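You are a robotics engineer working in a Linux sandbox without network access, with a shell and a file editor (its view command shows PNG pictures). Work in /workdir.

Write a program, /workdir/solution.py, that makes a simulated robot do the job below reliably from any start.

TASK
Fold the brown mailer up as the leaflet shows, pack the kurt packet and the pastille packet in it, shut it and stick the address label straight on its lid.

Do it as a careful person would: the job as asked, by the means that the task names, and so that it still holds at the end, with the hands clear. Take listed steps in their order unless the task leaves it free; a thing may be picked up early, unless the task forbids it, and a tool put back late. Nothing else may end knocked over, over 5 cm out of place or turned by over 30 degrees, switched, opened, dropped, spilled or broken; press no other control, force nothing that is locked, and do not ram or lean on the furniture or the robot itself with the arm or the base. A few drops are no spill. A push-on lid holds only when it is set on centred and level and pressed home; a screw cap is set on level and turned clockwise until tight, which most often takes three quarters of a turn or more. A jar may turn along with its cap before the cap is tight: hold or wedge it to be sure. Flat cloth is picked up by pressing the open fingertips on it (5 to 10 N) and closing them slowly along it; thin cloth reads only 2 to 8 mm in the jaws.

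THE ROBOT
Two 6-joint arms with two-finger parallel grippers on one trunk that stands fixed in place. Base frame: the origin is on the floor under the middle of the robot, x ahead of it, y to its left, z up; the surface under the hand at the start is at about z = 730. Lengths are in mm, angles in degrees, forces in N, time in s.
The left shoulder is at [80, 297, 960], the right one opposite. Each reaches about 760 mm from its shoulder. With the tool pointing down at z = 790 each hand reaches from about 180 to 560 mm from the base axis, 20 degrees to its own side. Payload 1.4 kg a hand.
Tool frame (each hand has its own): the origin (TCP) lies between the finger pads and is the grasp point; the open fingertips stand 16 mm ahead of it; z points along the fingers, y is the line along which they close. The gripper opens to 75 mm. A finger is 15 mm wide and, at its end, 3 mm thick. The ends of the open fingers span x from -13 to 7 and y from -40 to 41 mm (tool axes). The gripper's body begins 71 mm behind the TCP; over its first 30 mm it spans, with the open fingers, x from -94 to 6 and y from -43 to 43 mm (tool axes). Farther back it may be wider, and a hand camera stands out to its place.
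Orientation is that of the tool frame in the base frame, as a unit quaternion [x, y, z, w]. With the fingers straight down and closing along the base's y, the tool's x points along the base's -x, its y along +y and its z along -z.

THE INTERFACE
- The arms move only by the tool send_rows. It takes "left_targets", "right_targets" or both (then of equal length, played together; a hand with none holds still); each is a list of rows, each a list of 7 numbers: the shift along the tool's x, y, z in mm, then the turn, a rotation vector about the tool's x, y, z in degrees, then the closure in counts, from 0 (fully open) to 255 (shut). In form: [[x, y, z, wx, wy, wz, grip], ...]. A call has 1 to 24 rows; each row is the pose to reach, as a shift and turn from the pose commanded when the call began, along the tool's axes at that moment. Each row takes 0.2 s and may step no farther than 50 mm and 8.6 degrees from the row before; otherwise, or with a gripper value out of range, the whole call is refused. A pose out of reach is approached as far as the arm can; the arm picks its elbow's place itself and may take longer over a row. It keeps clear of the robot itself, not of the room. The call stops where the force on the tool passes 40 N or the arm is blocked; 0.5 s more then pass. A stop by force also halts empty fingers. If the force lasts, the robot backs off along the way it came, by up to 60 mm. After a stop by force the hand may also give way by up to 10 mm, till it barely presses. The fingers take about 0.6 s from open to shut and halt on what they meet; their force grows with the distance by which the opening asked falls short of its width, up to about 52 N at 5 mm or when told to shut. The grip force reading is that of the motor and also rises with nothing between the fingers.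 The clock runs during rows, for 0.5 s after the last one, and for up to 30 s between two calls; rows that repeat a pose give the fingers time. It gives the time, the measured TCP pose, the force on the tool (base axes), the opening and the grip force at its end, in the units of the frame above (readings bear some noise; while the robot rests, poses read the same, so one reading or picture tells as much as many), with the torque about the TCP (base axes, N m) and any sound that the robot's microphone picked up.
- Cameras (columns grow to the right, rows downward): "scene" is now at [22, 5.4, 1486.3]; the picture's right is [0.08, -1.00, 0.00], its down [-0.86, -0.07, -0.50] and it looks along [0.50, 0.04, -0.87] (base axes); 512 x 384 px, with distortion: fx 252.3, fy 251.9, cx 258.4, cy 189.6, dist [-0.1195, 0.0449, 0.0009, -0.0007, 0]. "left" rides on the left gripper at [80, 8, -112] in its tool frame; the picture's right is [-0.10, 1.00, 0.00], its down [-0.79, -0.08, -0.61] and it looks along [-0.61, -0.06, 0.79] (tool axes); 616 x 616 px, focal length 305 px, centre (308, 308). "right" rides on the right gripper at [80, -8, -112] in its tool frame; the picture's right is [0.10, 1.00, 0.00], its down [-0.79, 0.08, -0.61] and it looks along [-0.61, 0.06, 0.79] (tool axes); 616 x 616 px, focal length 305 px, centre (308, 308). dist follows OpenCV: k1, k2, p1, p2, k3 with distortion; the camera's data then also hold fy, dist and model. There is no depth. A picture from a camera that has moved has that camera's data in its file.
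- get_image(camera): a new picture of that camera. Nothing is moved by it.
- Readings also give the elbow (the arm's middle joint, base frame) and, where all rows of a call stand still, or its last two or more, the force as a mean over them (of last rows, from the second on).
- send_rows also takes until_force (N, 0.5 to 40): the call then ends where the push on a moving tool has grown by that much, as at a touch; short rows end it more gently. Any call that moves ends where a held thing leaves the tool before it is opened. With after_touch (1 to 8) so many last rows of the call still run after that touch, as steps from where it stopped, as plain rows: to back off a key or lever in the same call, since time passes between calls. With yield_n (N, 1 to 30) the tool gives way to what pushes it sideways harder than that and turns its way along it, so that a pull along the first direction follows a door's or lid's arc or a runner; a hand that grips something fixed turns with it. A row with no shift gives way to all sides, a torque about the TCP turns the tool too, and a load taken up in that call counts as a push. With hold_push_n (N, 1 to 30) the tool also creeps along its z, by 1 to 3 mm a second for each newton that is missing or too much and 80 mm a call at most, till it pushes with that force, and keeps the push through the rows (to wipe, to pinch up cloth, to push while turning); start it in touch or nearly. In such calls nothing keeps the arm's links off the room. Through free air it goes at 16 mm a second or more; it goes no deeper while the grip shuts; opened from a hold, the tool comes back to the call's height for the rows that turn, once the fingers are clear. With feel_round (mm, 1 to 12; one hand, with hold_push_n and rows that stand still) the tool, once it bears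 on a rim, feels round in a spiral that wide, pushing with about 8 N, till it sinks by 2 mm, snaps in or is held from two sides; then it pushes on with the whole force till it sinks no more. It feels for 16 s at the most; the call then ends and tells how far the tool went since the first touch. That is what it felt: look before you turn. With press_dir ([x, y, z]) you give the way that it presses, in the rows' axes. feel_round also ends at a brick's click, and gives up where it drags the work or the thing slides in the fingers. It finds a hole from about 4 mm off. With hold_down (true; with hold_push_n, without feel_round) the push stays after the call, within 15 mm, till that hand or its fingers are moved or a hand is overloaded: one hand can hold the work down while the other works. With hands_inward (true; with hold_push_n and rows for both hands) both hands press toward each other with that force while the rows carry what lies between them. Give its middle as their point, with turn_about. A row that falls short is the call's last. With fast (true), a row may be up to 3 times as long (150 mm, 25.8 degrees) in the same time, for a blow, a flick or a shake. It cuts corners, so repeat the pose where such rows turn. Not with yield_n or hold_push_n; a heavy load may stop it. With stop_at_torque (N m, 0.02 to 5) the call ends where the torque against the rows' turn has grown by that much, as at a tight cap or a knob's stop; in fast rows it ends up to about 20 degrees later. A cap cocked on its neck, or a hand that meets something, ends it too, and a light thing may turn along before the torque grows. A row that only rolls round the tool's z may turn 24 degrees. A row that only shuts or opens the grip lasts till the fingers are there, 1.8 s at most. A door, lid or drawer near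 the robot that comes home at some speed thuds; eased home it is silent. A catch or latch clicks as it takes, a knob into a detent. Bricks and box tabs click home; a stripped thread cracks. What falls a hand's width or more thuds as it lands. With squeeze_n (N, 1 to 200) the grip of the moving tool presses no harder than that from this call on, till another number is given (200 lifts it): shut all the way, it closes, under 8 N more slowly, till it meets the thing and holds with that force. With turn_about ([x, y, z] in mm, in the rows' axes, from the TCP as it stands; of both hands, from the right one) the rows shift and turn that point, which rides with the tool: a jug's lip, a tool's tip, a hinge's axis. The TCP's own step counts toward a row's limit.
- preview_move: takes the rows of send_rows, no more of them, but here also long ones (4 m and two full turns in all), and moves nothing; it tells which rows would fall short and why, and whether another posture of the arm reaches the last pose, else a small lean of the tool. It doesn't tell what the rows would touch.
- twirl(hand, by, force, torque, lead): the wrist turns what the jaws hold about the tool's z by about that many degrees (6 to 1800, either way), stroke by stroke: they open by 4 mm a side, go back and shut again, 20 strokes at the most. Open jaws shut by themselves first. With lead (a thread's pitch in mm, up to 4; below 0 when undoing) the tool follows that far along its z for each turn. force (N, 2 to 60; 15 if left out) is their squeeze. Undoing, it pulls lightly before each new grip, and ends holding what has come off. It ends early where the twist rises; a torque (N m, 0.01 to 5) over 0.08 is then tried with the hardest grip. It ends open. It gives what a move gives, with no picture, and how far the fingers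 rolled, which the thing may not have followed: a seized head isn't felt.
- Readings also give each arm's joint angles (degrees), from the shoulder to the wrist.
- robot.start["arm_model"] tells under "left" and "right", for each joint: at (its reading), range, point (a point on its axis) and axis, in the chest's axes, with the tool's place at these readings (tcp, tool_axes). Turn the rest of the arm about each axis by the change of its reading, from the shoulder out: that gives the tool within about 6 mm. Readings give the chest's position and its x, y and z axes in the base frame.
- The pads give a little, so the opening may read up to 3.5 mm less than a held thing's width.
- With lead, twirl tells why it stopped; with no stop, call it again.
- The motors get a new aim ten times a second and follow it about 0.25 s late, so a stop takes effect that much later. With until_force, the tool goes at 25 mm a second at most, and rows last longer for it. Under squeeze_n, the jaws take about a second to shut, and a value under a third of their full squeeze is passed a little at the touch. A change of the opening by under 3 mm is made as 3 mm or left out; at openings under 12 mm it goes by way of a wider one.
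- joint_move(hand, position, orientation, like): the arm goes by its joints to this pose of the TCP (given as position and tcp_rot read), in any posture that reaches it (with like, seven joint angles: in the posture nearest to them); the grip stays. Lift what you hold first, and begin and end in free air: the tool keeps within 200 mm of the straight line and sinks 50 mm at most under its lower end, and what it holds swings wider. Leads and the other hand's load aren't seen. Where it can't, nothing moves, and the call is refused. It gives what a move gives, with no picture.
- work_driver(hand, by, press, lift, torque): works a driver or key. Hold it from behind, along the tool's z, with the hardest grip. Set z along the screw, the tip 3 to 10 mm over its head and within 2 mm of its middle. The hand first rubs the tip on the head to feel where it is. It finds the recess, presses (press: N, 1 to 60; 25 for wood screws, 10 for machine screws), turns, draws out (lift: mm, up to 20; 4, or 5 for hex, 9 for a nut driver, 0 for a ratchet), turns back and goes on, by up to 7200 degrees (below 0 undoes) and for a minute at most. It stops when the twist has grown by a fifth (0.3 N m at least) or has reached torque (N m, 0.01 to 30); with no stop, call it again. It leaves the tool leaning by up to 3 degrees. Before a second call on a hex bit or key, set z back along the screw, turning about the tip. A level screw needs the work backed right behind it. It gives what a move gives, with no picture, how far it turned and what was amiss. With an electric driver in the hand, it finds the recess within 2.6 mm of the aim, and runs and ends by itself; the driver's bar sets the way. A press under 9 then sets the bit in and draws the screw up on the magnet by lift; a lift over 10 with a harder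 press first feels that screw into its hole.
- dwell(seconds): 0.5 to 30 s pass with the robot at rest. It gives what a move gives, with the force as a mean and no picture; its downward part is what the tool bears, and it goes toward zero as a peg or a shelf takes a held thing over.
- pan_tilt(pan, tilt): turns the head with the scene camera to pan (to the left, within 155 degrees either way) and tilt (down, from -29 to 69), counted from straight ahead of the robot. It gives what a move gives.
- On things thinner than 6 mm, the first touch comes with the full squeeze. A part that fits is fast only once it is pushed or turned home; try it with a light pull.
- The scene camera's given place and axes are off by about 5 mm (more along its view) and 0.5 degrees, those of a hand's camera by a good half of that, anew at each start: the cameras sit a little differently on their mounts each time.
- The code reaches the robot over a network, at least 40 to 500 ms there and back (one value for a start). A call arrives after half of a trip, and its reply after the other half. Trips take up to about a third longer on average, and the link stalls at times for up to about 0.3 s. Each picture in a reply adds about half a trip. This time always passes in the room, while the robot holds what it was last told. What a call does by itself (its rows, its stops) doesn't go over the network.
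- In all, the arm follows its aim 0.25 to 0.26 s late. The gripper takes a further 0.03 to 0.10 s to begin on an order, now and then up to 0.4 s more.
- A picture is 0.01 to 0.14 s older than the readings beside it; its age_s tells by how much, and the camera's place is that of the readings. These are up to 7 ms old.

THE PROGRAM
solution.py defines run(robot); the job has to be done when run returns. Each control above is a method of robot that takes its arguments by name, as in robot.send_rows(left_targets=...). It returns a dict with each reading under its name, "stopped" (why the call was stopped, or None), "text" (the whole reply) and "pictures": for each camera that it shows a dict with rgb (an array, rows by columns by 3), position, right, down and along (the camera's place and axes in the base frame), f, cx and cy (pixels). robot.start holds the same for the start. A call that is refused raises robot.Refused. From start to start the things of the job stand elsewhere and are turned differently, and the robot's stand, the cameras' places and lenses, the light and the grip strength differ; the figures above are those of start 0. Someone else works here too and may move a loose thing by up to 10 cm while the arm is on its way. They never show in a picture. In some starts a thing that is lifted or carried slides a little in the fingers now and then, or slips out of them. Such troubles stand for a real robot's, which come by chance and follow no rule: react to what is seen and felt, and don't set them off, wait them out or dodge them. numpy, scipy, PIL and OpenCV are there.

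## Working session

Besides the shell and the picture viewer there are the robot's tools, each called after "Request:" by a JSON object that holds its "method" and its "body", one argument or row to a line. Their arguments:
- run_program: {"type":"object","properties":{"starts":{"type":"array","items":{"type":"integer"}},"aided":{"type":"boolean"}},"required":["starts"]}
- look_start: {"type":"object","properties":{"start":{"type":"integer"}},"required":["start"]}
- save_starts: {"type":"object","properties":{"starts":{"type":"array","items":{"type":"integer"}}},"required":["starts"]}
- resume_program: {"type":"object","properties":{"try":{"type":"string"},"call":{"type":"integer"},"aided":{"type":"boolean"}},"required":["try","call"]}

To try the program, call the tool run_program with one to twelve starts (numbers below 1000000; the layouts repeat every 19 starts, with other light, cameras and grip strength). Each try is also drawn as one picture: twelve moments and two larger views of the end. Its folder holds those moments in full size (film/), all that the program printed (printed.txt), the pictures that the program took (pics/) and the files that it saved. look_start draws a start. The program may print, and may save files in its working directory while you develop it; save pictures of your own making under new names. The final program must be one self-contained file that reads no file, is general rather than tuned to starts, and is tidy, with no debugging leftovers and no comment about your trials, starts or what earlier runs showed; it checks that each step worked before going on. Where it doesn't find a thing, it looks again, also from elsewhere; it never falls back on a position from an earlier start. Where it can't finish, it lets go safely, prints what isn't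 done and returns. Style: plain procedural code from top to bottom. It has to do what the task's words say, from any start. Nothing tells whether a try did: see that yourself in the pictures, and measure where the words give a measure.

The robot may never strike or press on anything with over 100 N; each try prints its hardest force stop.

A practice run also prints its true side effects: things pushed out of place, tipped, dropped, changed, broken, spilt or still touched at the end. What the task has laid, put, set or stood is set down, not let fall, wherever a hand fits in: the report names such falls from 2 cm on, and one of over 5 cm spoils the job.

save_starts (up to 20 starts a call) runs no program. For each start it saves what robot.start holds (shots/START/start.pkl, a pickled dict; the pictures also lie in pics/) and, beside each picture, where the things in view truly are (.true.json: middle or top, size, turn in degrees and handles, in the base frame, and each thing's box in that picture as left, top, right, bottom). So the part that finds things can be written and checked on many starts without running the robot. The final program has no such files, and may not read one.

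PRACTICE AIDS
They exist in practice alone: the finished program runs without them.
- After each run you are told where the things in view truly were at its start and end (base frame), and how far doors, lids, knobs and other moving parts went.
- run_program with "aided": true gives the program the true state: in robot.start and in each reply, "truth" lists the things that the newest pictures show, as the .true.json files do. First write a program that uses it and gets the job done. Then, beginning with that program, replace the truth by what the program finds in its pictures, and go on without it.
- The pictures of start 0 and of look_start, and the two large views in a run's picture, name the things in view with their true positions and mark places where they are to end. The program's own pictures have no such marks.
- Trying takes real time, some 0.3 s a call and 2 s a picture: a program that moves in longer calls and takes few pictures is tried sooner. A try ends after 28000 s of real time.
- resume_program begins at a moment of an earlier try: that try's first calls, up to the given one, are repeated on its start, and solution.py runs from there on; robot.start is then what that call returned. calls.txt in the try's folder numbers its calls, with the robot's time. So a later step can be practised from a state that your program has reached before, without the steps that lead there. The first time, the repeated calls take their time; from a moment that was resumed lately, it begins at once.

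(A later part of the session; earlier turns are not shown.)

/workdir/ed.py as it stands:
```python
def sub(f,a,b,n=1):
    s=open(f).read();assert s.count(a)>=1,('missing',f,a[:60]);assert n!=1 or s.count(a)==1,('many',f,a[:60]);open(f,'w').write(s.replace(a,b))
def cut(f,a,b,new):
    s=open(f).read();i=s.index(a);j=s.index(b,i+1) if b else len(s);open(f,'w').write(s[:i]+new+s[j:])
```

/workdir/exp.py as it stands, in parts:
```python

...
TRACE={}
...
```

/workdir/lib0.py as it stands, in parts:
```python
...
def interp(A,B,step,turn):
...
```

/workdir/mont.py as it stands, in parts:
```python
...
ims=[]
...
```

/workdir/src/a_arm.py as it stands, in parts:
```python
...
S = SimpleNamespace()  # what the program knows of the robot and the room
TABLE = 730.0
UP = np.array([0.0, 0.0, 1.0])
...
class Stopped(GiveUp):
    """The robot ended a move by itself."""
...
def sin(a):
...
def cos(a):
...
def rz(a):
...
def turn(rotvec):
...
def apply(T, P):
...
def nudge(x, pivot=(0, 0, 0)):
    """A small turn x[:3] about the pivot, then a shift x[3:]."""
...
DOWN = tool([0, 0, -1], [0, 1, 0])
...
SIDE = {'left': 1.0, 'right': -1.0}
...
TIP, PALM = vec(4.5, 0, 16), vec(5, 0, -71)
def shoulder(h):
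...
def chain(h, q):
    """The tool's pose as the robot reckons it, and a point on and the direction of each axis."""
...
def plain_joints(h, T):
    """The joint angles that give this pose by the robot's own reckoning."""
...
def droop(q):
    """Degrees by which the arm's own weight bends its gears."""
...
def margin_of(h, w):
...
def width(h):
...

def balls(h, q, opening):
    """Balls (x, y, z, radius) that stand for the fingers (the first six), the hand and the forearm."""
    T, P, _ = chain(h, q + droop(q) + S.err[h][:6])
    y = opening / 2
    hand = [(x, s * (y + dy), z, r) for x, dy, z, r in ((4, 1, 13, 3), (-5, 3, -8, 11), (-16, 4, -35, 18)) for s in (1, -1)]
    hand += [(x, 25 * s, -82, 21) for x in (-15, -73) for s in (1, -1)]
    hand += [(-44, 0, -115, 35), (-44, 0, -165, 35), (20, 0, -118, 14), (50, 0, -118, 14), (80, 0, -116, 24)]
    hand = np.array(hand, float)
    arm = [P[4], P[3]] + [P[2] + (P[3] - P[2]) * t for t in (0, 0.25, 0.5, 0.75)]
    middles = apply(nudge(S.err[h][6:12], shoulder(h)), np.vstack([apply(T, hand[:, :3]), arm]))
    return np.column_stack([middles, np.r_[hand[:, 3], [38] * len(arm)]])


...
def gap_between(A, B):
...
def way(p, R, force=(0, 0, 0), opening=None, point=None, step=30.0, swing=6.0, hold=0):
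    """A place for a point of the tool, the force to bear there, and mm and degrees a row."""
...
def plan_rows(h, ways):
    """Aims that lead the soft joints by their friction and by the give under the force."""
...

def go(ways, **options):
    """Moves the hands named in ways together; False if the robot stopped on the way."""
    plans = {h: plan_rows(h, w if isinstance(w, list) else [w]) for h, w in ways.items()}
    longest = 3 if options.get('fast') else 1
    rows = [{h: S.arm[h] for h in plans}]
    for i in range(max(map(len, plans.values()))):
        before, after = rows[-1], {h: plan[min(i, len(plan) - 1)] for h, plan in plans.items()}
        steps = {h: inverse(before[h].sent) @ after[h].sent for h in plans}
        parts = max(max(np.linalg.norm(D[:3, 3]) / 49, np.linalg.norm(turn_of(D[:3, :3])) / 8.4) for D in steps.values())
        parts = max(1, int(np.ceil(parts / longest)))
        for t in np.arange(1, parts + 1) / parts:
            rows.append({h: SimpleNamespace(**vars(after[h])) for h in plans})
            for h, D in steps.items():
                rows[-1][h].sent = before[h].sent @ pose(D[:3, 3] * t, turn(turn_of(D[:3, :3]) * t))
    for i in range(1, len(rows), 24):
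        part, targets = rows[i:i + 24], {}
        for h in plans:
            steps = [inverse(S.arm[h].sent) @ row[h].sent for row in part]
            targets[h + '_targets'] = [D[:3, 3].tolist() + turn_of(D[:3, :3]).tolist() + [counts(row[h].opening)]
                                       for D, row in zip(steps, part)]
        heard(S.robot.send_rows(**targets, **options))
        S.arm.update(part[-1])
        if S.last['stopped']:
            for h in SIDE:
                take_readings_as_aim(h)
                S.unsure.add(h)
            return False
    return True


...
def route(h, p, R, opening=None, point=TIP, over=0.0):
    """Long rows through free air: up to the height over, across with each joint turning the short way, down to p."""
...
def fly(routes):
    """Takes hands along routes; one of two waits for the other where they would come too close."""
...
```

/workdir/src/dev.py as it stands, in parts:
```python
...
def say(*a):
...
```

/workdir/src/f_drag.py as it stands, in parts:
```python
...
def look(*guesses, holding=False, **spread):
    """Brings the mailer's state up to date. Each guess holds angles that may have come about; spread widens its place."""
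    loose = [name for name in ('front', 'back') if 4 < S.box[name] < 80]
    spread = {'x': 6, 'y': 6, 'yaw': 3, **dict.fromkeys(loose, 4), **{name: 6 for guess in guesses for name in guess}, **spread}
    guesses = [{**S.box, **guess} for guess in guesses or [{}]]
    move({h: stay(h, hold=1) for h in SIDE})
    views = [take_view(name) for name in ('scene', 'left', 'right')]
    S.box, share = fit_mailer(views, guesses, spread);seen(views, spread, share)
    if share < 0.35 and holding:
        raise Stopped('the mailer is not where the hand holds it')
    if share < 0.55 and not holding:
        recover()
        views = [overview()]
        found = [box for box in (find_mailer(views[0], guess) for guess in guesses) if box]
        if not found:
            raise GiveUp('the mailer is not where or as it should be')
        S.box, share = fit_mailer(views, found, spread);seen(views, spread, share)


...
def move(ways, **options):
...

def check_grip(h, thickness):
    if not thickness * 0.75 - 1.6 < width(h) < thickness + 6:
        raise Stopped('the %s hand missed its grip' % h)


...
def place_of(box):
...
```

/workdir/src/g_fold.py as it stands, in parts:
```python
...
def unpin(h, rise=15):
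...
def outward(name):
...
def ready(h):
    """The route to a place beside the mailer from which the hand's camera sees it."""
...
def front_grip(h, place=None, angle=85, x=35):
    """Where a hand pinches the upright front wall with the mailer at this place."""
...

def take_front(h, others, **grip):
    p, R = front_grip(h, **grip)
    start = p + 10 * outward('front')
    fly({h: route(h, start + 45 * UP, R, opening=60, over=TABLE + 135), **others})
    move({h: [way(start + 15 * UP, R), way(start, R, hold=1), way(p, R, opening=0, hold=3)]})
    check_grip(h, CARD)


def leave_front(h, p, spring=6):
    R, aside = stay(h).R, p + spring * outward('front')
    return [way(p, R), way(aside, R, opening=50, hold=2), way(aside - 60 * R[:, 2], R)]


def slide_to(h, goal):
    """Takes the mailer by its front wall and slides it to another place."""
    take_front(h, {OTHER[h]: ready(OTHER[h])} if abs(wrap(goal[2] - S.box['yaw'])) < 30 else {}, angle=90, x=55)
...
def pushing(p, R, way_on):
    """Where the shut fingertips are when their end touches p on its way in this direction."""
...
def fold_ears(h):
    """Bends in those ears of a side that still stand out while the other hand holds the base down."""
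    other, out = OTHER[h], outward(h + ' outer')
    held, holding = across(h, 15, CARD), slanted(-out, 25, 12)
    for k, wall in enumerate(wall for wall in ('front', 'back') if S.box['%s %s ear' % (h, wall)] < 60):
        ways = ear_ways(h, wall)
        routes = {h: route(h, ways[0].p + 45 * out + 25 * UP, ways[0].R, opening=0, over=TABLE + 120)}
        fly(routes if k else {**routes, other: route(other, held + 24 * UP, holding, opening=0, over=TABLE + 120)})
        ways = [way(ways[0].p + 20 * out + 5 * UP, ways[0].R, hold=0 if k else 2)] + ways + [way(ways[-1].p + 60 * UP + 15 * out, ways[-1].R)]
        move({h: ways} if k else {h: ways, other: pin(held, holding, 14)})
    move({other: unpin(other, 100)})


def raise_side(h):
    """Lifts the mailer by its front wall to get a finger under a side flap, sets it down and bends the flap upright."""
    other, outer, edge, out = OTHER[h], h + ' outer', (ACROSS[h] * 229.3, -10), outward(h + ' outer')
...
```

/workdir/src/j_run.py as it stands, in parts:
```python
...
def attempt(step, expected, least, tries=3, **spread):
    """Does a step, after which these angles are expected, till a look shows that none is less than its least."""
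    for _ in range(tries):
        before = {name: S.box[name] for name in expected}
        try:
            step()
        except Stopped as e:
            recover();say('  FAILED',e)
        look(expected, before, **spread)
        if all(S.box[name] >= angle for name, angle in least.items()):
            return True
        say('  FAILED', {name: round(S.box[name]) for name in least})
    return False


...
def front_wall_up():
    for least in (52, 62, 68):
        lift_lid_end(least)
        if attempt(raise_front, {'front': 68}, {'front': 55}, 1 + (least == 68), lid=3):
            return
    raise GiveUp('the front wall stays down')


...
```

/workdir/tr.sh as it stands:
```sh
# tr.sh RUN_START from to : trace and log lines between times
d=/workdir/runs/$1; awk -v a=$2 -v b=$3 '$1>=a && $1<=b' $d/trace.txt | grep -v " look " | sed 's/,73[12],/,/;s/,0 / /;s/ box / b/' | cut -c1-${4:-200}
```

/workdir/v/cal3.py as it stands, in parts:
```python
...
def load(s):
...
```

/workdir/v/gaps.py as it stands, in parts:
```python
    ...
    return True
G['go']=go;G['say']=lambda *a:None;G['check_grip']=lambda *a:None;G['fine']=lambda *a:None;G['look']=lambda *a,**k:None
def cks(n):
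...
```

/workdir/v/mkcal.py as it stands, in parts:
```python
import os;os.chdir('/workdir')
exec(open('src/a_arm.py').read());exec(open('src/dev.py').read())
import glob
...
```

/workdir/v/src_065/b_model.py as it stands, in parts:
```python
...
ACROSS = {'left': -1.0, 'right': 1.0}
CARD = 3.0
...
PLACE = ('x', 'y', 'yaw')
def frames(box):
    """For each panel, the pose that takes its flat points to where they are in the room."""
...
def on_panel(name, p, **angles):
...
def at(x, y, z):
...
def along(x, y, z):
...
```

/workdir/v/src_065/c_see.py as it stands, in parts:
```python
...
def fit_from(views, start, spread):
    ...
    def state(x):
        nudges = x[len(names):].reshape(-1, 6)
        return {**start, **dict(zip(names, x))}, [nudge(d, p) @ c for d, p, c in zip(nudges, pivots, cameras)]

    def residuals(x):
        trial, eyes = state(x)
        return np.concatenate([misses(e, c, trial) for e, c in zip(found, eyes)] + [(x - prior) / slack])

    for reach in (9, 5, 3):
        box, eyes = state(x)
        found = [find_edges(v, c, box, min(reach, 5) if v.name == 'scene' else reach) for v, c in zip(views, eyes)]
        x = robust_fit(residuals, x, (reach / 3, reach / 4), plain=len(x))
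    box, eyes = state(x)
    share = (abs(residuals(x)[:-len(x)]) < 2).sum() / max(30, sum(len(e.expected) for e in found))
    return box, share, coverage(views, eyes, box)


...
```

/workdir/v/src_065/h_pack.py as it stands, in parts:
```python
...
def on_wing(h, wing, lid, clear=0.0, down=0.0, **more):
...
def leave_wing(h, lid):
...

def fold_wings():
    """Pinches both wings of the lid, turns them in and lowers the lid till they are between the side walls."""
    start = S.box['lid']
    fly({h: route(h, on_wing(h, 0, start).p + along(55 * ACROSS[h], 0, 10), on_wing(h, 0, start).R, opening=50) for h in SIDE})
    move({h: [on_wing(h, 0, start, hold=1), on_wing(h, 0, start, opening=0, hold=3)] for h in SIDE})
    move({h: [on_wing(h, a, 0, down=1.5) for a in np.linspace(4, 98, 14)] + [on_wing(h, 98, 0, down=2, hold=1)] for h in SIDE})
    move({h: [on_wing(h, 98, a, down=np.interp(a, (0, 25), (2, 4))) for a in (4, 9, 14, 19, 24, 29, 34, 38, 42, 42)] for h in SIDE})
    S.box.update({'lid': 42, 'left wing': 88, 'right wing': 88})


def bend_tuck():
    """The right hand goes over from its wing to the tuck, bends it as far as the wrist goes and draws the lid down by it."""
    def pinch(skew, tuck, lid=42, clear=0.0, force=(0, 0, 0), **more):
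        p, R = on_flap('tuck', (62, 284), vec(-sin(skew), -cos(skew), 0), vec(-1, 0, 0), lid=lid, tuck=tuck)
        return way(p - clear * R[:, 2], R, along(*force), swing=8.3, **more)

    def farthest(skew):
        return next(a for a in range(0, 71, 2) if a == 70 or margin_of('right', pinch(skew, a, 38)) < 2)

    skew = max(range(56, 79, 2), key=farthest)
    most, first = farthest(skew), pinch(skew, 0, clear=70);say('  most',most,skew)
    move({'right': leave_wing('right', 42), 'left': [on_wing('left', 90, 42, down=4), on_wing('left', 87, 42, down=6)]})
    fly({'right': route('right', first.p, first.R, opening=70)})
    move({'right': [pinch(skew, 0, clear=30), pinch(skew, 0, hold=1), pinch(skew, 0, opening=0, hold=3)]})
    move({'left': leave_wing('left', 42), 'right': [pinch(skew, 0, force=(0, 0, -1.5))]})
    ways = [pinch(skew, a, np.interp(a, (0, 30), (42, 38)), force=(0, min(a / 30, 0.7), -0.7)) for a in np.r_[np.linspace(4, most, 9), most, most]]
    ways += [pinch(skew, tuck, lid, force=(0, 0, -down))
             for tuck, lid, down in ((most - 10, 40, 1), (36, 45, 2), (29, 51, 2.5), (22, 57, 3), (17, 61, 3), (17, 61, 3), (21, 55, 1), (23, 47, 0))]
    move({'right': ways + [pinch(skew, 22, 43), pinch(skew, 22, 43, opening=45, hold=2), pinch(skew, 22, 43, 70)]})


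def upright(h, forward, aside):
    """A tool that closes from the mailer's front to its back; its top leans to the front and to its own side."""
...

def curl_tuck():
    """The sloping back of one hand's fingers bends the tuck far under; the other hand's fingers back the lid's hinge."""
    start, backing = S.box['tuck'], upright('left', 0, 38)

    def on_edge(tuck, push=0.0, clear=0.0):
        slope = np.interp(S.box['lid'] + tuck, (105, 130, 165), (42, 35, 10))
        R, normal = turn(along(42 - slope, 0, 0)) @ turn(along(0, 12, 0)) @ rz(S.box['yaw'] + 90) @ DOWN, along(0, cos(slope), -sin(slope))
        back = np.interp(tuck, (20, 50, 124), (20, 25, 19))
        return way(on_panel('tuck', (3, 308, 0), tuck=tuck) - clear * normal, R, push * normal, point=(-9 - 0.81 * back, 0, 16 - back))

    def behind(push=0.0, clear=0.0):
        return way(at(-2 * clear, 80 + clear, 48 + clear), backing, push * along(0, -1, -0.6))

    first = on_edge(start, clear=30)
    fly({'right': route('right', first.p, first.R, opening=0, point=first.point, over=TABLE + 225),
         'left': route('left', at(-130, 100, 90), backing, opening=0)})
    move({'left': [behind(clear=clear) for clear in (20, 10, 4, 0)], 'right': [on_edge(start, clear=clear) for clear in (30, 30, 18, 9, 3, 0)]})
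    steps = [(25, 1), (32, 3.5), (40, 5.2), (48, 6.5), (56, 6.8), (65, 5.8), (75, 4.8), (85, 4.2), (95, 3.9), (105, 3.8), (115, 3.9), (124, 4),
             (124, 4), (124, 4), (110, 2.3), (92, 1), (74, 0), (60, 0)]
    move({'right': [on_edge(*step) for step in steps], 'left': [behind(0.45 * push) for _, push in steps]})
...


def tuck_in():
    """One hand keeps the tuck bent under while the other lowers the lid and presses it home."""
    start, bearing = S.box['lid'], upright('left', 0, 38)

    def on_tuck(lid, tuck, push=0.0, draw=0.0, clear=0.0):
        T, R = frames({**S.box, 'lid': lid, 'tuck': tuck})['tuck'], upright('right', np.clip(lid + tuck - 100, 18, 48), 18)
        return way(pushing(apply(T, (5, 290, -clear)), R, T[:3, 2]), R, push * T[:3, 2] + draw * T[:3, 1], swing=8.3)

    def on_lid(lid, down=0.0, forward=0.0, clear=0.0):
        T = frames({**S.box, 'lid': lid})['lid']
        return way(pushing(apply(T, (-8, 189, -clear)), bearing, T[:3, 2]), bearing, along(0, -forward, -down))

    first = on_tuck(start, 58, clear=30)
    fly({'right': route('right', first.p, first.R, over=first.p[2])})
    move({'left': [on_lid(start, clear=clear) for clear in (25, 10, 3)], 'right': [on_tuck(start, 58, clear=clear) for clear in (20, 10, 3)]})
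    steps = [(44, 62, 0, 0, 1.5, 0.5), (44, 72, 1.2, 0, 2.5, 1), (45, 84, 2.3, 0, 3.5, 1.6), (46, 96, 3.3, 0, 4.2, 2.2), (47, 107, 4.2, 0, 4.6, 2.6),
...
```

```bash
cd /workdir; for n in 224 227; do tail -3 runs/065_start$n/log.txt | cut -c1-300; tail -22 runs/065_start$n/trace.txt | cut -c1-170; done; ls runs/065_start224 | head -50 | tr '\n' ' '
```

```text
    LAB end t634.2 [463.0, 35.0, 794.0] -86.0 2 on box [-0. -9. 64.] -1 tip [ 164. -514.  984.] [-6. -4. -1.] w14.3 f [-2.  4. -4.] feeder [325.0, -428.0, 767.0] lid95.4 [471.8  35.5 -85.4]
CHECKPOINT label 634.2
    {}
509.3 fold_wings L -125,60,147 o3,0,1 f0,4,1 w2 R 123,68,152 o-3,-2,7 f3,-13,0 w2 box 452,37,731,-92,0 iR0 lid1 wR-2
513.1 fold_wings L -80,25,147 o-1,5,1 f-5,-7,0 w2 R 83,27,153 o1,-2,7 f7,-6,2 w2 box 454,38,731,-93,0 beR0 iR97 lid0 wL100 wR94
515.7 fold_wings L -81,-19,102 o-1,1,2 f0,0,8 w2 R 83,-21,106 o1,-5,7 f-2,-2,10 w2 box 451,36,732,-91,0 iR96 lid43 wL98 wR96
518.6 bend_tuck R 159,-56,157 o3,0,9 f-4,3,-3 w24 L -89,-19,102 o-1,1,2 f3,-3,10 w2 box 451,36,731,-91,0 B90 F89 iR0 lid42 oR0 wL88 wR88
521.6 bend_tuck R 133,-50,196 o2,-4,0 f0,-5,3 w69 box 451,36,731,-91,0 lid43
524.6 bend_tuck R 63,-44,184 o0,-4,2 f2,-4,4 w2 box 453,36,732,-90,1 lid42 tuck-2 wL87
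527.0 bend_tuck L -154,-57,155 o-1,5,7 f4,4,-3 w24 R 63,-43,185 o0,-4,2 f2,-4,4 w2 box 453,36,732,-90,0 B0 F0 beL0 beR90 iR96 lid41 oR90 tuck0 wR87
534.0 bend_tuck R 134,-65,182 o3,-1,3 f-3,4,-5 w44 box 455,35,731,-91,0 beL90 beR0 lid39 tuck19
535.0 look L -153,-64,152 o0,2,4 f4,3,-4 w24 R 134,-68,181 o3,-4,2 f-2,5,-6 w44 box 455,35,731,-91,0 
539.5 curl_tuck R 3,-93,213 o-1,-5,4 f-2,2,3 w0 L -129,101,96 o1,3,6 f0,-16,-1 w0 box 455,35,731,-91,0 B91 F89 beL0 feL90 iR0 oR0
541.5 curl_tuck L 1,75,42 o1,-3,-6 f3,16,-3 w0 R 6,-69,192 o2,-3,3 f6,-11,-2 w0 box 455,35,731,-91,0 F0 feL0 iR96 oR90
547.8 curl_tuck R 3,-80,153 o1,-3,4 f7,-9,-1 w0 L 0,71,41 o0,-4,-7 f0,3,-4 w0 box 458,34,731,-90,0 F90 lid32 oR0 tuck60 wL86 wR85
549.0 curl_tuck R 3,-107,191 o2,-4,4 f-6,8,2 w0 L -39,81,105 o1,3,5 f4,11,2 w0 box 458,34,731,-90,0 feL90 iR0
550.0 look L -39,77,106 o0,0,6 f3,9,0 w0 R 5,-109,189 o4,-5,2 f-5,7,2 w0 box 458,34,731,-90,0 
553.7 tuck_in R 13,-46,200 o3,-4,-1 f-8,8,3 w0 box 458,34,731,-90,0 feL0 iR96 oR90
555.3 tuck_in L -14,38,114 o-1,-2,-4 f4,15,0 w0 R 13,-44,175 o3,-3,1 f0,0,3 w0 box 458,34,731,-90,0 
559.3 tuck_in R 13,-62,69 o8,-1,1 f0,-2,5 w0 L -17,5,84 o-5,2,-5 f2,9,2 w0 box 466,34,731,-85,0 F89 lid74 tuck101 wL89 wR89
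561.1 tuck_in R 28,-126,129 o-2,-2,5 f-4,3,-2 w0 L -17,5,80 o-4,4,-5 f2,8,2 w0 box 466,34,731,-85,0 lid78 tuck99
563.3 tuck_in L -17,4,67 o-4,6,-2 f-1,4,16 w0 box 465,34,731,-85,0 lid91 tuck89
564.9 tuck_in L -14,8,143 o-1,10,5 f0,-1,-3 w0 box 465,34,731,-85,0 
567.7 tuck_in L -204,-19,148 o-1,1,-2 f0,10,0 w0 R 202,-55,153 o6,-2,3 f0,-10,-1 w0 box 465,34,731,-85,0 
568.7 look L -204,-20,149 o-1,0,-1 f1,8,-1 w0 R 201,-56,153 o5,-4,3 f0,-10,-2 w0 box 465,34,731,-85,0 
    LAB end t585.4 [473.0, 25.0, 794.0] -91.0 2 on box [ 5.  4. 64.] -1 tip [ 169. -510.  985.] [-1.  0. -0.] w14.1 f [-4.  5. -4.] feeder [512.0, -362.0, 767.0] lid87.3 [469.2  30.3 -89.7]
CHECKPOINT label 585.4
    {}
461.9 fold_wings L -121,63,147 o5,0,1 f0,8,0 w2 R 124,64,148 o-3,1,3 f1,-7,0 w2 box 456,37,732,-91,0 iR0 lid2
465.6 fold_wings L -82,32,147 o-1,2,1 f-5,-6,0 w2 R 82,29,150 o0,2,4 f9,-7,1 w2 box 454,36,731,-90,0 iR98 lid0 oR0 wL97 wR98
468.2 fold_wings L -82,-15,105 o-1,1,5 f1,0,8 w2 R 82,-18,105 o1,-1,5 f-1,-1,9 w2 box 454,36,731,-90,0 beR0 feL90 lid42 oR90 wL98 wR100
471.1 bend_tuck R 153,-54,156 o-3,3,9 f-5,3,-2 w23 L -88,-16,105 o0,0,5 f2,-3,10 w2 box 453,37,731,-91,0 F89 iR0 oR0 wL87 wR88
474.3 bend_tuck R 128,-49,198 o-1,0,-1 f-1,-6,2 w69 box 453,37,731,-91,0 B90 tR0
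477.3 bend_tuck R 59,-40,181 o-3,-1,-2 f2,-5,2 w2 box 455,37,732,-90,1 B0 tR81 tuck-2
479.7 bend_tuck L -154,-57,155 o-1,3,7 f4,5,-2 w24 R 61,-38,182 o-3,0,-1 f1,-4,4 w2 box 456,38,732,-91,0 F0 beL0 iR98 lid41 oR90 tuck0 wR87
486.7 bend_tuck R 129,-67,183 o0,3,2 f-3,4,-6 w45 box 458,36,731,-91,0 beL90 lid0 tuck17
487.7 look L -154,-61,151 o0,1,3 f3,3,-3 w24 R 129,-70,181 o0,-1,1 f-3,4,-6 w45 box 458,36,731,-91,0 
492.3 curl_tuck R -2,-85,221 o-5,2,12 f-2,1,2 w0 L -128,101,94 o-1,0,4 f1,-16,0 w0 box 458,36,731,-91,0 B91 F89 beL0 iR0 lid40 oR0
494.3 curl_tuck L 3,75,42 o0,-4,-6 f3,16,-2 w0 R 3,-65,194 o-1,0,5 f6,-10,-2 w0 box 458,36,731,-91,0 feL0 iR98 oR90
500.5 curl_tuck R -5,-79,151 o-4,3,4 f7,-9,-1 w0 L 1,70,43 o0,-1,-5 f1,5,-3 w0 box 466,33,731,-90,0 F90 lid37 tuck60 wL86
501.6 curl_tuck R -4,-108,186 o-2,1,0 f-6,8,2 w0 L -42,73,94 o-3,-2,-6 f2,4,-1 w0 box 466,33,731,-90,0 feL90 oR0
502.6 look L -42,72,97 o-3,-3,-3 f1,5,-2 w0 R -2,-109,185 o-1,0,0 f-7,7,1 w0 box 466,33,731,-90,0 
506.5 tuck_in R 12,-54,187 o1,0,-3 f-8,9,2 w0 box 466,33,731,-90,0 feL0 oR90
507.9 tuck_in L -11,30,111 o1,-4,-5 f3,12,0 w0 R 11,-50,165 o1,1,2 f-1,0,3 w0 box 466,33,731,-90,0 lid38 wL87
511.6 tuck_in R 13,-53,67 o2,1,0 f0,-3,5 w0 L -14,10,83 o-3,1,-6 f2,8,2 w0 box 466,33,731,-90,0 lid73 tuck118 wL89 wR89
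513.4 tuck_in R 36,-111,128 o-4,2,4 f-4,4,-2 w0 L -14,10,80 o-3,3,-5 f2,7,4 w0 box 466,33,731,-90,0 F89 lid77 tuck99
515.6 tuck_in L -14,9,67 o-3,6,-2 f-1,2,16 w0 box 466,33,731,-90,0 lid91 tuck89
517.2 tuck_in L -13,14,143 o-2,10,4 f0,-1,-3 w0 box 466,33,731,-90,0 
520.2 tuck_in L -201,-31,148 o-2,-2,-2 f0,9,-1 w0 R 203,-29,152 o2,2,2 f1,-8,-1 w0 box 466,33,731,-90,0 B0
521.1 look L -201,-31,148 o-2,-2,-2 f-1,8,0 w0 R 202,-29,152 o1,2,2 f1,-7,-1 w0 box 466,33,731,-90,0 
calls.txt film film.png lab_end.pkl lab_laid.pkl lab_left go.pkl lab_over.pkl lab_peeled.pkl lab_pinched.pkl log.txt look01.jpg look01.pkl look02.jpg look02.pkl look03.jpg look03.pkl look04.jpg look04.pkl look05.jpg look05.pkl look06.jpg look06.pkl look07.jpg look07.pkl look08.jpg look08.pkl look09.jpg look09.pkl look10.jpg look10.pkl look11.jpg look11.pkl look12.jpg look12.pkl look13.jpg look13.pkl look14.jpg look14.pkl look15.jpg look15.pkl look16.jpg look16.pkl look17.jpg look17.pkl look18.jpg look18.pkl look19.jpg look19.pkl look20.jpg look20.pkl 
```

```bash
cd /workdir; cp -r src v/src_069; cat > /tmp/e1.py <<'EOF'
from ed import *
A='src/a_arm.py'
sub(A,"""        if S.last['stopped']:
""","""        if S.last['stopped'] or 'out of reach' in S.last['text']:
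""")
sub(A,'''def balls(h, q, opening):
    """Balls (x, y, z, radius) that stand for the fingers (the first six), the hand and the forearm."""
    T, P, _ = chain(h, q + droop(q) + S.err[h][:6])
''','''def balls(h, q, opening, err=None):
    """Balls (x, y, z, radius) that stand for the fingers (the first six), the hand and the forearm."""
    err = S.err[h] if err is None else err
    T, P, _ = chain(h, q + droop(q) + err[:6])
''')
sub(A,"middles = apply(nudge(S.err[h][6:12], shoulder(h)), np.vstack","middles = apply(nudge(err[6:12], shoulder(h)), np.vstack")
sub(A,'''def go(ways, **options):''','''def gap_at(ways):
    """The gap between the arms at the ends of these ways, as they truly stand or as the robot reckons, whichever is less."""
    arms = {h: plan_rows(h, [w])[-1] for h, w in ways.items()}
    sent = {h: plain_joints(h, arm.sent) for h, arm in arms.items()}
    return min(gap_between(*(balls(h, arm.aim, arm.opening) for h, arm in arms.items())),
               gap_between(*(balls(h, q - droop(q), arms[h].opening, np.zeros(12)) for h, q in sent.items())))


def go(ways, **options):''')

C='src/c_see.py'
sub(C,"""    box, eyes = state(x)
    share = (abs""","""    x[:len(names)] = prior[:len(names)] + np.clip(x - prior, -1.5 * slack, 1.5 * slack)[:len(names)]
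    box, eyes = state(x)
    share = (abs""")

F='src/f_drag.py'
sub(F,"""    loose = [name for name in ('front', 'back') if 4 < S.box[name] < 80]
    spread = {'x': 6, 'y': 6, 'yaw': 3, **dict.fromkeys(loose, 4), **{name: 6 for guess in guesses for name in guess}, **spread}
""","""    free = [name for guess in guesses for name in guess] + [name for name in ('front', 'back') if 4 < S.box[name] < 80]
    spread = {'x': 6, 'y': 6, 'yaw': 3, **{name: 2 if name == 'front' else 6 for name in free if name not in PLACE}, **spread}
""")

G='src/g_fold.py'
cut(G,"def take_front(h, others, **grip):","def leave_front(",'''def take_front(h, others, **grip):
    """Pinches the front wall and draws it upright; a second try reaches for a wall that leans farther out."""
    p, R = front_grip(h, **grip)
    for out, dip in ((12, 2), (22, 15)):
        start = p + out * outward('front') - dip * UP
        fly({h: route(h, start + (45 + dip) * UP, R, opening=70, over=TABLE + 135), **others})
        move({h: [way(start + 15 * UP, R), way(start, R, hold=1), way(p, R, opening=0, hold=3)]})
        if holds(h, CARD):
            return
        move({h: [way(p, R, opening=30, hold=1), way(p + 50 * UP, R)]})
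        others = {}
    raise Stopped('the front wall was missed')


''')
sub(F,'''def check_grip(h, thickness):
    if not thickness * 0.75 - 1.6 < width(h) < thickness + 6:
''','''def holds(h, thickness):
    return thickness * 0.75 - 1.6 < width(h) < thickness + 6


def check_grip(h, thickness):
    if not holds(h, thickness):
''')
sub(G,"""        ways = [way(ways[0].p + 20 * out + 5 * UP, ways[0].R, hold=0 if k else 2)] + ways + [way(ways[-1].p + 60 * UP + 15 * out, ways[-1].R)]
""","""        ways = ([way(ways[0].p + 45 * out + 4 * UP, ways[0].R, hold=1), way(ways[0].p + 20 * out + 2 * UP, ways[0].R)] + ways
                + [way(ways[-1].p + 60 * UP + 15 * out, ways[-1].R)])
""")
sub(G,"""    move({other: unpin(other, 100)})


def raise_side""","""    move({other: unpin(other, 100)})
    fly({side: ready(side) for side in SIDE})


def raise_side""")

H='src/h_pack.py'
cut(H,"def fold_wings():","def bend_tuck():",'''def fold_wings():
    """Pinches both wings of the lid, turns them in and lowers the lid till they are between the side walls."""
    start, bent = S.box['lid'], {h: min(S.box[h + ' wing'], 70) for h in SIDE}
    first = {h: on_wing(h, bent[h], start) for h in SIDE}
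    fly({h: route(h, w.p + along(55 * ACROSS[h] * cos(bent[h]), -55 * sin(bent[h]), 10), w.R, opening=50) for h, w in first.items()})
    move({h: [on_wing(h, bent[h], start, hold=1), on_wing(h, bent[h], start, opening=0, hold=3)] for h in SIDE})
    for h in SIDE:
        check_grip(h, CARD)
    move({h: [on_wing(h, a, 0, down=1.5) for a in np.linspace(bent[h] + 4, 94, 14)] + [on_wing(h, 94, 0, down=2, hold=1)] for h in SIDE})
    move({h: [on_wing(h, 94, a, down=np.interp(a, (0, 25), (2, 4))) for a in (4, 9, 14, 19, 24, 29, 34, 38, 42, 42)] for h in SIDE})
    S.box.update({'lid': 42, 'left wing': 88, 'right wing': 88})


''')
sub(H,"""    move({'left': leave_wing('left', 42), 'right': [pinch(skew, 0, force""","""    check_grip('right', CARD)
    move({'left': leave_wing('left', 42), 'right': [pinch(skew, 0, force""")
cut(H,"def curl_tuck():","    first = on_edge(start, clear=30)",'''def curl_tuck():
    """The sloping back of one hand's fingers bends the tuck far under; the other hand's fingers back the lid's hinge."""
    def on_edge(tuck, push=0.0, clear=0.0):
        slope = np.interp(S.box['lid'] + tuck, (105, 130, 165), (42, 35, 10))
        R, normal = turn(along(42 - slope, 0, 0)) @ turn(along(0, 12 + wider, 0)) @ rz(S.box['yaw'] + 90) @ DOWN, along(0, cos(slope), -sin(slope))
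        back = np.interp(tuck, (20, 50, 124), (20, 25, 19))
        return way(on_panel('tuck', (3, 308, 0), tuck=tuck) - clear * normal, R, push * normal, point=(-9 - 0.81 * back, 0, 16 - back))

    def behind(push=0.0, clear=0.0):
        return way(at(-2 * clear, 80 + clear, 48 + clear), upright('left', 0, 38 + wider / 2), push * along(0, -1, -0.6), point=TIP)

    for wider in range(0, 13, 2):
        if min(gap_at({'left': behind(0.45 * push), 'right': on_edge(tuck, push)}) for tuck, push in ((56, 6.8), (65, 5.8))) > 30:
            break
    start, backing = S.box['tuck'], behind().R;say('  wider',wider)
''')
cut(H,"def tuck_in():","    first = on_tuck(start, 58, clear=30)",'''def tuck_in():
    """One hand keeps the tuck bent under while the other lowers the lid and presses it home."""
    def on_tuck(lid, tuck, push=0.0, draw=0.0, clear=0.0):
        T, R = frames({**S.box, 'lid': lid, 'tuck': tuck})['tuck'], upright('right', np.clip(lid + tuck - 100, 18, 48), 18 + wider)
        return way(pushing(apply(T, (5, 290, -clear)), R, T[:3, 2]), R, push * T[:3, 2] + draw * T[:3, 1], swing=8.3, point=TIP)

    def on_lid(lid, down=0.0, forward=0.0, clear=0.0):
        T, R = frames({**S.box, 'lid': lid})['lid'], upright('left', 0, 38 + wider / 2)
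        return way(pushing(apply(T, (-8, 189, -clear)), R, T[:3, 2]), R, along(0, -forward, -down), point=TIP)

    for wider in range(0, 13, 2):
        if gap_at({'left': on_lid(45, 3.5, 1.6), 'right': on_tuck(45, 84, 2.3)}) > 30:
            break
    start = S.box['lid'];say('  wider',wider)
''')

J='src/j_run.py'
sub(J,"""        look(expected, before, **spread)
""","""        look(expected, before, *({**expected, name: before[name]} for name in least if len(least) > 1), **spread)
""")
sub(J,"1 + (least == 68), lid=3)","1 + (least == 68), front=6, lid=3)")
EOF
python3 /tmp/e1.py; sed -i "s/^STOP=.*/STOP={}/" exp.py; sh mk.sh; sed -i "s/G\['say'\]=lambda \*a:None/G['say']=lambda *a:out.append(str(a)) if 'wider' in str(a) else None/; s/G\['fine'\]/G['holds']=lambda *a:True;G['fine']/" v/gaps.py; T=60 python3 v/gaps.py
```

```text
212 take_fron (56, 9, 8, 14); hold_ends (47, 12, 8, 8)
212 
212 fold_wing (58, 14, 7, 6)
224 hold_ends (46, 12, 8, 8)
224 
224 
224 ('  wider', 0); curl_tuck (39, 7, 20, 8); curl_tuck (24, 6, 9, 8)
224 ('  wider', 0); tuck_in (27, 4, 9, 7); tuck_in (20, 3, 9, 7); tuck_in (47, 1, 3, 1)
225 hold_ends (51, 12, 8, 8)
225 
225 
225 ('  wider', 12); curl_tuck (55, 7, 9, 8); curl_tuck (15, 6, 9, 8)
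225 ('  wider', 10); tuck_in (21, 4, 9, 9); tuck_in (11, 3, 9, 9); tuck_in (44, 1, 3, 1)
227 hold_ends (57, 8, 8, 6)
227 
227 
227 ('  wider', 0); curl_tuck (47, 7, 20, 8); curl_tuck (23, 6, 9, 8)
227 ('  wider', 0); tuck_in (35, 4, 9, 7); tuck_in (27, 2, 9, 9); tuck_in (49, 1, 3, 1)
```

```bash
cd /workdir; cat > /tmp/l.py <<'EOF'
import pickle,cv2,numpy as np
ims=[]
for n in (224,227):
    for t,k in (('over',0),('laid',0),('peeled',0),('end',2)):
        V=pickle.load(open(f'runs/065_start{n}/lab_{t}.pkl','rb'))[0];v=V[k];im=v.rgb
        im=im[60:260,160:360] if v.name=='scene' else im[::-1,::-1]
        ims.append(cv2.resize(im,(400,400),interpolation=cv2.INTER_AREA if v.name!='scene' else cv2.INTER_CUBIC))
cv2.imwrite('/tmp/m.png',np.vstack([np.hstack(ims[:4]),np.hstack(ims[4:])])[...,::-1])
EOF
python3 /tmp/l.py
```

```text
(no output)
```

View /tmp/m.png

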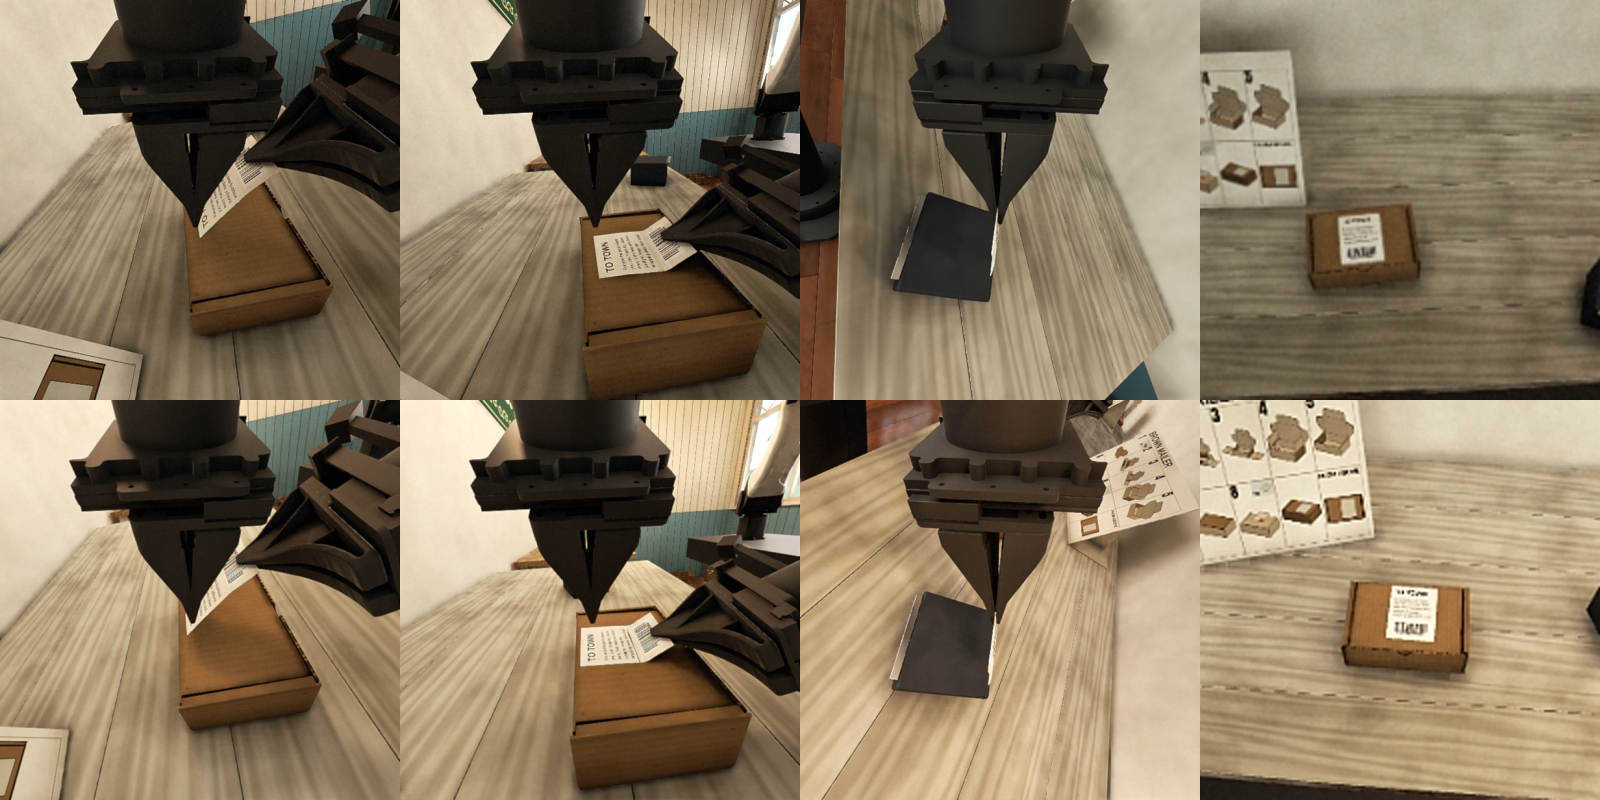

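```bash
cd /workdir; cat > /tmp/e2.py <<'EOF'
from ed import *
A='src/a_arm.py'
cut(A,"def gap_at(ways):","def go(ways, **options):",'''def gap_on(ways):
    """The least gap between the arms from the first of these ways on, as they truly stand or as the robot reckons."""
    gaps = []
    for arms in zip(*(plan_rows(h, ways[h])[len(plan_rows(h, ways[h][:1])):] for h in SIDE)):
        sent = {h: plain_joints(h, arm.sent) for h, arm in zip(SIDE, arms)}
        gaps += [gap_between(*(balls(h, arm.aim, 0) for h, arm in zip(SIDE, arms))),
                 gap_between(*(balls(h, q - droop(q), 0, np.zeros(12)) for h, q in sent.items()))]
    return min(gaps)


''')
EOF
python3 /tmp/e2.py; sh mk.sh; cat > /tmp/g.py <<'EOF'
import sys;sys.path.insert(0,'/workdir/v')
from gaps import *
def curl(fw,ls,rs,dx):
    def on_edge(tuck, push=0.0, clear=0.0):
        slope = np.interp(S.box['lid'] + tuck, (105, 130, 165), (42, 35, 10))
        R, normal = turn(along(42 - slope, 0, 0)) @ turn(along(0, 12 + rs, 0)) @ rz(S.box['yaw'] + 90) @ DOWN, along(0, cos(slope), -sin(slope))
        back = np.interp(tuck, (20, 50, 124), (20, 25, 19))
        return way(on_panel('tuck', (3, 308, 0), tuck=tuck) - clear * normal, R, push * normal, point=(-9 - 0.81 * back, 0, 16 - back))
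    def behind(push=0.0, clear=0.0):
        return way(at(-2 * clear+dx, 80 + clear, 48 + clear), upright('left', fw, 38 + ls), push * along(0, -1, -0.6), point=TIP)
    steps = [(25, 1), (32, 3.5), (40, 5.2), (48, 6.5), (56, 6.8), (65, 5.8), (75, 4.8), (85, 4.2), (95, 3.9), (105, 3.8), (115, 3.9), (124, 4)]
    W={'right': [on_edge(*step) for step in steps], 'left': [behind(0.45 * push) for _, push in steps]}
    return '%d/%d,%d'%(gap_on(W),*[min(margin_of(h,w) for w in W[h]) for h in SIDE])
def tuck(fw,ls,rs,dx,rf=0,dy=0):
    def on_tuck(lid, tuck, push=0.0, draw=0.0, clear=0.0):
        T, R = frames({**S.box, 'lid': lid, 'tuck': tuck})['tuck'], upright('right', np.clip(lid + tuck - 100, 18+rf, 48), 18 + rs)
        return way(pushing(apply(T, (5, 290, -clear)), R, T[:3, 2]), R, push * T[:3, 2] + draw * T[:3, 1], swing=8.3, point=TIP)
    def on_lid(lid, down=0.0, forward=0.0, clear=0.0):
        T, R = frames({**S.box, 'lid': lid})['lid'], upright('left', fw, 38 + ls)
        return way(pushing(apply(T, (-8+dx, 189+dy, -clear)), R, T[:3, 2]), R, along(0, -forward, -down), point=TIP)
    steps = [(37,58,0,0,0,0),(44, 62, 0, 0, 1.5, 0.5), (44, 72, 1.2, 0, 2.5, 1), (45, 84, 2.3, 0, 3.5, 1.6), (46, 96, 3.3, 0, 4.2, 2.2), (47, 107, 4.2, 0, 4.6, 2.6),
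             (49, 116, 4.8, 0.3, 5.2, 3), (52, 119, 5, 1, 5.5, 3), (56, 119, 5, 1.2, 5.5, 2.8), (61, 118, 5, 1.2, 5.5, 2.6), (66, 117, 4.8, 1.2, 5.4, 2.4),(70, 115, 4.6, 1.2, 5.2, 2.2)]
    W={'right': [on_tuck(*step[:4]) for step in steps], 'left': [on_lid(step[0], *step[4:]) for step in steps]}
    return '%d/%d,%d'%(gap_on(W),*[min(margin_of(h,w) for w in W[h]) for h in SIDE])
for name,f,opts in(('wings',curl,[(0,0,0,0),(-5,0,0,0),(-10,0,0,0),(0,6,0,0),(0,0,8,0),(0,0,0,-12),(-8,4,4,0),(-12,4,6,0)]),('curl',tuck,[(0,0,0,0),(-5,0,0,0),(-10,0,0,0),(0,6,0,0),(0,0,8,0),(0,0,0,-12),(0,0,0,0,8),(-5,3,3,0,6),(-8,4,4,0,10)])):
  print(opts)
  for n in (224,225,227):
    vars(S).update(pickle.load(open(f'/workdir/ck/{n}_{float(cks(n)[name]):.1f}.pkl','rb')))
    print(n,round(S.box['lid']),place_of(S.box),*[f(*o) for o in opts])
EOF
python3 /tmp/g.py
```

```text
[(0, 0, 0, 0), (-5, 0, 0, 0), (-10, 0, 0, 0), (0, 6, 0, 0), (0, 0, 8, 0), (0, 0, 0, -12), (-8, 4, 4, 0), (-12, 4, 6, 0)]
224 42 [461.1  35.2 -90.7] 29/31,22 36/16,22 39/-9,22 31/37,22 30/31,32 29/33,22 42/10,27 59/-9,30
225 43 [457.5  38.5 -91.5] 13/42,20 21/30,20 30/14,20 13/46,20 13/42,31 13/43,20 27/26,26 35/13,28
227 43 [461.9  33.9 -91.4] 27/29,22 35/11,22 48/-8,22 29/35,22 28/29,32 28/31,22 43/2,27 55/-8,30
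[(0, 0, 0, 0), (-5, 0, 0, 0), (-10, 0, 0, 0), (0, 6, 0, 0), (0, 0, 8, 0), (0, 0, 0, -12), (0, 0, 0, 0, 8), (-5, 3, 3, 0, 6), (-8, 4, 4, 0, 10)]
224 34 [466.3  35.  -89.8] 23/39,47 30/30,47 31/19,47 25/45,47 27/39,46 25/39,47 29/39,53 31/33,50 32/28,49
225 32 [428.7  37.2 -80.9] 12/56,43 22/53,43 27/48,43 9/50,43 11/56,37 9/55,43 25/56,43 28/50,41 30/48,40
227 40 [470.5  31.7 -89.9] 26/37,46 33/28,46 33/17,46 24/43,46 27/37,47 24/37,46 33/37,54 34/31,51 35/26,50
```

```bash
cd /workdir; sh tr.sh 065_start225 562 656 170; grep -a -A12 "CHECKPOINT pack" runs/065_start225/log.txt | cut -c1-200; python3 mont.py /tmp/m.png 1 1 runs/065_start225/look2[2-4].jpg
```

```text
565.8 fold_wings L -182,73,160 o-1,4,4 f2,-7 w49 R 183,69,159 o0,-1,3 f1,-16,-3 w50 b459,35,-92,0 beR90 lid0
568.2 fold_wings L -122,70,139 o4,-1,-6 f1,10,-1 w2 R 121,71,149 o-6,0,3 f1,-7,1 w2 b457,35,-92 iR0 lid-2
572.0 fold_wings L -81,33,140 o-3,0,-6 f-8,-7,-2 w2 R 85,33,150 o1,1,4 f7,-7,2 w2 b454,37,-92,1 iR94 oR0 tuck-4 wL98 wR97
574.6 fold_wings L -84,-10,97 o-3,0,-2 f1,2,7 w2 R 82,-16,107 o0,-1,7 f0,-2,11 w2 b454,36,-90 beR0 feL90 lid43 oR90 tuck0 wL96 wR100
577.6 bend_tuck R 153,-51,157 o-3,3,9 f-5,3,-3 w24 L -89,-10,97 o-2,-1,-2 f3,1,8 w2 b452,37,-91 F89 iR0 lid42 oR0 tuck-1 wL87 wR87
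580.6 bend_tuck R 131,-41,199 o0,3,-1 f0,-6,5 w69 b451,37,-92 B91 F90 tR0 wR88
583.2 bend_tuck R 64,-38,180 o-3,-5,-3 f3,-5,2 w2 b454,39,-91 B0 lid41 tR85 tuck-2
585.6 bend_tuck L -151,-46,154 o0,5,6 f4,4,-2 w24 R 64,-36,182 o-2,-2,-1 f3,-4,3 w2 b454,39,-91 F0 beL0 iR94 lid40 oR90 tuck0 wR87
592.6 bend_tuck R 132,-64,180 o-1,1,-1 f-2,4,-4 w45 b458,38,-92 beL90 lid0 tuck19
598.3 curl_tuck R 0,-90,217 o-3,0,11 f-1,2,3 w0 L -130,103,94 o-1,3,4 f1,-13,-1 w0 b458,38,-92 B91 F90 beL0 iR0 lid40 oR0
600.3 curl_tuck L -2,79,44 o-3,-1,-4 f3,14,-2 w0 R 4,-66,188 o0,1,2 f8,-12,-4 w0 b457,38,-92 F0 feL0 iR94 oR90
602.5 curl_tuck R 2,-72,174 o0,7,28 f4,-7,-1 w0 L -2,70,43 o-4,-5,-5 f1,4,-1 w0 b462,37,-91 lid44 tuck27 wL88 wR88
603.6 curl_tuck R 0,-83,213 o1,14,29 f-6,9,2 w0 L -32,65,76 o-7,-24,-24 f1,0,-4 w0 b453,43,-86 F90 feL90 iR0 lid34 oR0 tuck19 wL86 wR86
607.3 curl_tuck R 5,-60,254 o3,13,34 f-2,2,2 w0 L -138,80,75 o-10,-23,-15 f1,12,-3 w0 b453,43,-86 feL0 iR94 oR90
609.3 curl_tuck L -11,71,35 o-10,-21,-13 f0,6 w0 R 2,-27,239 o1,15,39 f8,-13,-5 w0 b444,40,-86,0 lid33 wR85
615.5 curl_tuck R 2,-22,198 o5,19,38 f5,-12,-3 w0 L -9,74,29 o-14,-29,-19 f-1,0 w0 b432,38,-82,0 lid44 wL88 wR88
616.7 curl_tuck R -4,-55,229 o2,12,31 f-5,9,2 w0 L -43,87,85 o-8,-21,-15 f0,1,-3 w0 b432,38,-82 tuck20
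620.4 curl_tuck R 8,-87,226 o5,9,27 f-4,7,3 w0 L -140,82,81 o-11,-18,-9 f2,12,-2 w0 b432,38,-82 oR0
622.4 curl_tuck L -11,67,45 o-11,-18,-3 f-2,1,6 w0 R 5,-56,213 o3,13,34 f7,-12,-3 w0 b428,36,-82 lid43 tuck19
628.6 curl_tuck R 3,-55,173 o2,20,34 f5,-9,-2 w0 L -12,67,43 o-9,-16,-5 f-3,-1,4 w0 b429,35,-82 lid30 tuck70 wL85 wR84
629.8 curl_tuck R 2,-88,207 o2,14,31 f-4,9,2 w0 L -46,72,92 o-7,-15,-8 f4,5 w0 b428,36,-81,0 
634.8 tuck_in R 13,-26,235 o3,11,30 f-8,9,3 w0 b428,36,-81 oR90
636.2 tuck_in L -19,36,117 o-6,-9,-2 f3,10 w0 R 14,-23,208 o4,12,31 f-2,3,4 w0 b425,35,-81,0 
640.2 tuck_in R 15,-36,111 o33,12,43 f1,-3,5 w0 L -24,10,82 o-27,-5,-7 f3,3,4 w0 b423,41,-44 lid74 wL89 wR89
642.0 tuck_in R -20,-99,160 o10,16,36 f0,7,-1 w0 L -25,9,77 o-27,-5,-8 f2,3,6 w0 b423,41,-44 lid78
644.2 tuck_in L -26,6,68 o-25,-4,-1 f2,3,19 w0 b423,41,-44 F91 lid86 tuck52
645.8 tuck_in L -5,14,139 o-5,4 f0,-1,-3 w0 b423,41,-44,0 lid64 tuck54 wL88 wR88
648.6 tuck_in L -183,92,160 o-13,-6,10 f6,4,-1 w0 R 160,-142,186 o13,3,36 f-8,-9,-4 w0 b423,41,-44 
652.6 recover L -183,92,160 o-13,-6,10 f5,5 w19 R 159,-142,187 o12,3,37 f-6,-8,-2 w19 b423,41,-44,0 
655.2 overview L -510,168,290 o-4,3,35 f1,-7,-5 w19 R 195,-574,275 o-1,1,20 f-6,1,-6 w19 b423,41,-44 B0 F0 iL0 iR0 lid0 oL0 oR0 tL0 tR0 tuck0 wL0 wR0
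CHECKPOINT pack 562.6
    {tL84, tR85, feL90, oL90, iL95, oR90, beL90, iR94, beR90}
  most 54 72
beyond reach right [384.1 -24.6 864.1] [ 15.2  50.7 137.  -88.7  34.   95.9]
beyond reach right [384.1 -24.6 864.1] [ 15.2  50.7 137.  -88.7  34.   95.9]
  LOOK 25 t594 share 0.94 x 458(458) y 38(38) yaw -92(-92) left wing 83(87) right wing 90(87) lid 43(40) tuck 18(19)
CHECKPOINT wings 593.5
    {wL87, wR87, tL84, feL90, tR85, tuck19, oL90, iL95, oR90, iR94, lid40}
  TEXT 601.7 ['left hand out of reach, approached as far as the arm can: row 4 (row 4: the arm would meet the other arm; short by 4.0 mm and 1.0 degrees)', 'right hand out of reach, approached as far 
  LOOK 26 t605 share 0.92 x 455(453) y 44(43) yaw -86(-86) tuck 17(19) lid 37(34)
  FAILED {'tuck': 17}
  LOOK 27 t618 share 0.95 x 433(432) y 39(38) yaw -82(-82) tuck 17(20) lid 46(44)
  FAILED {'tuck': 17}
```

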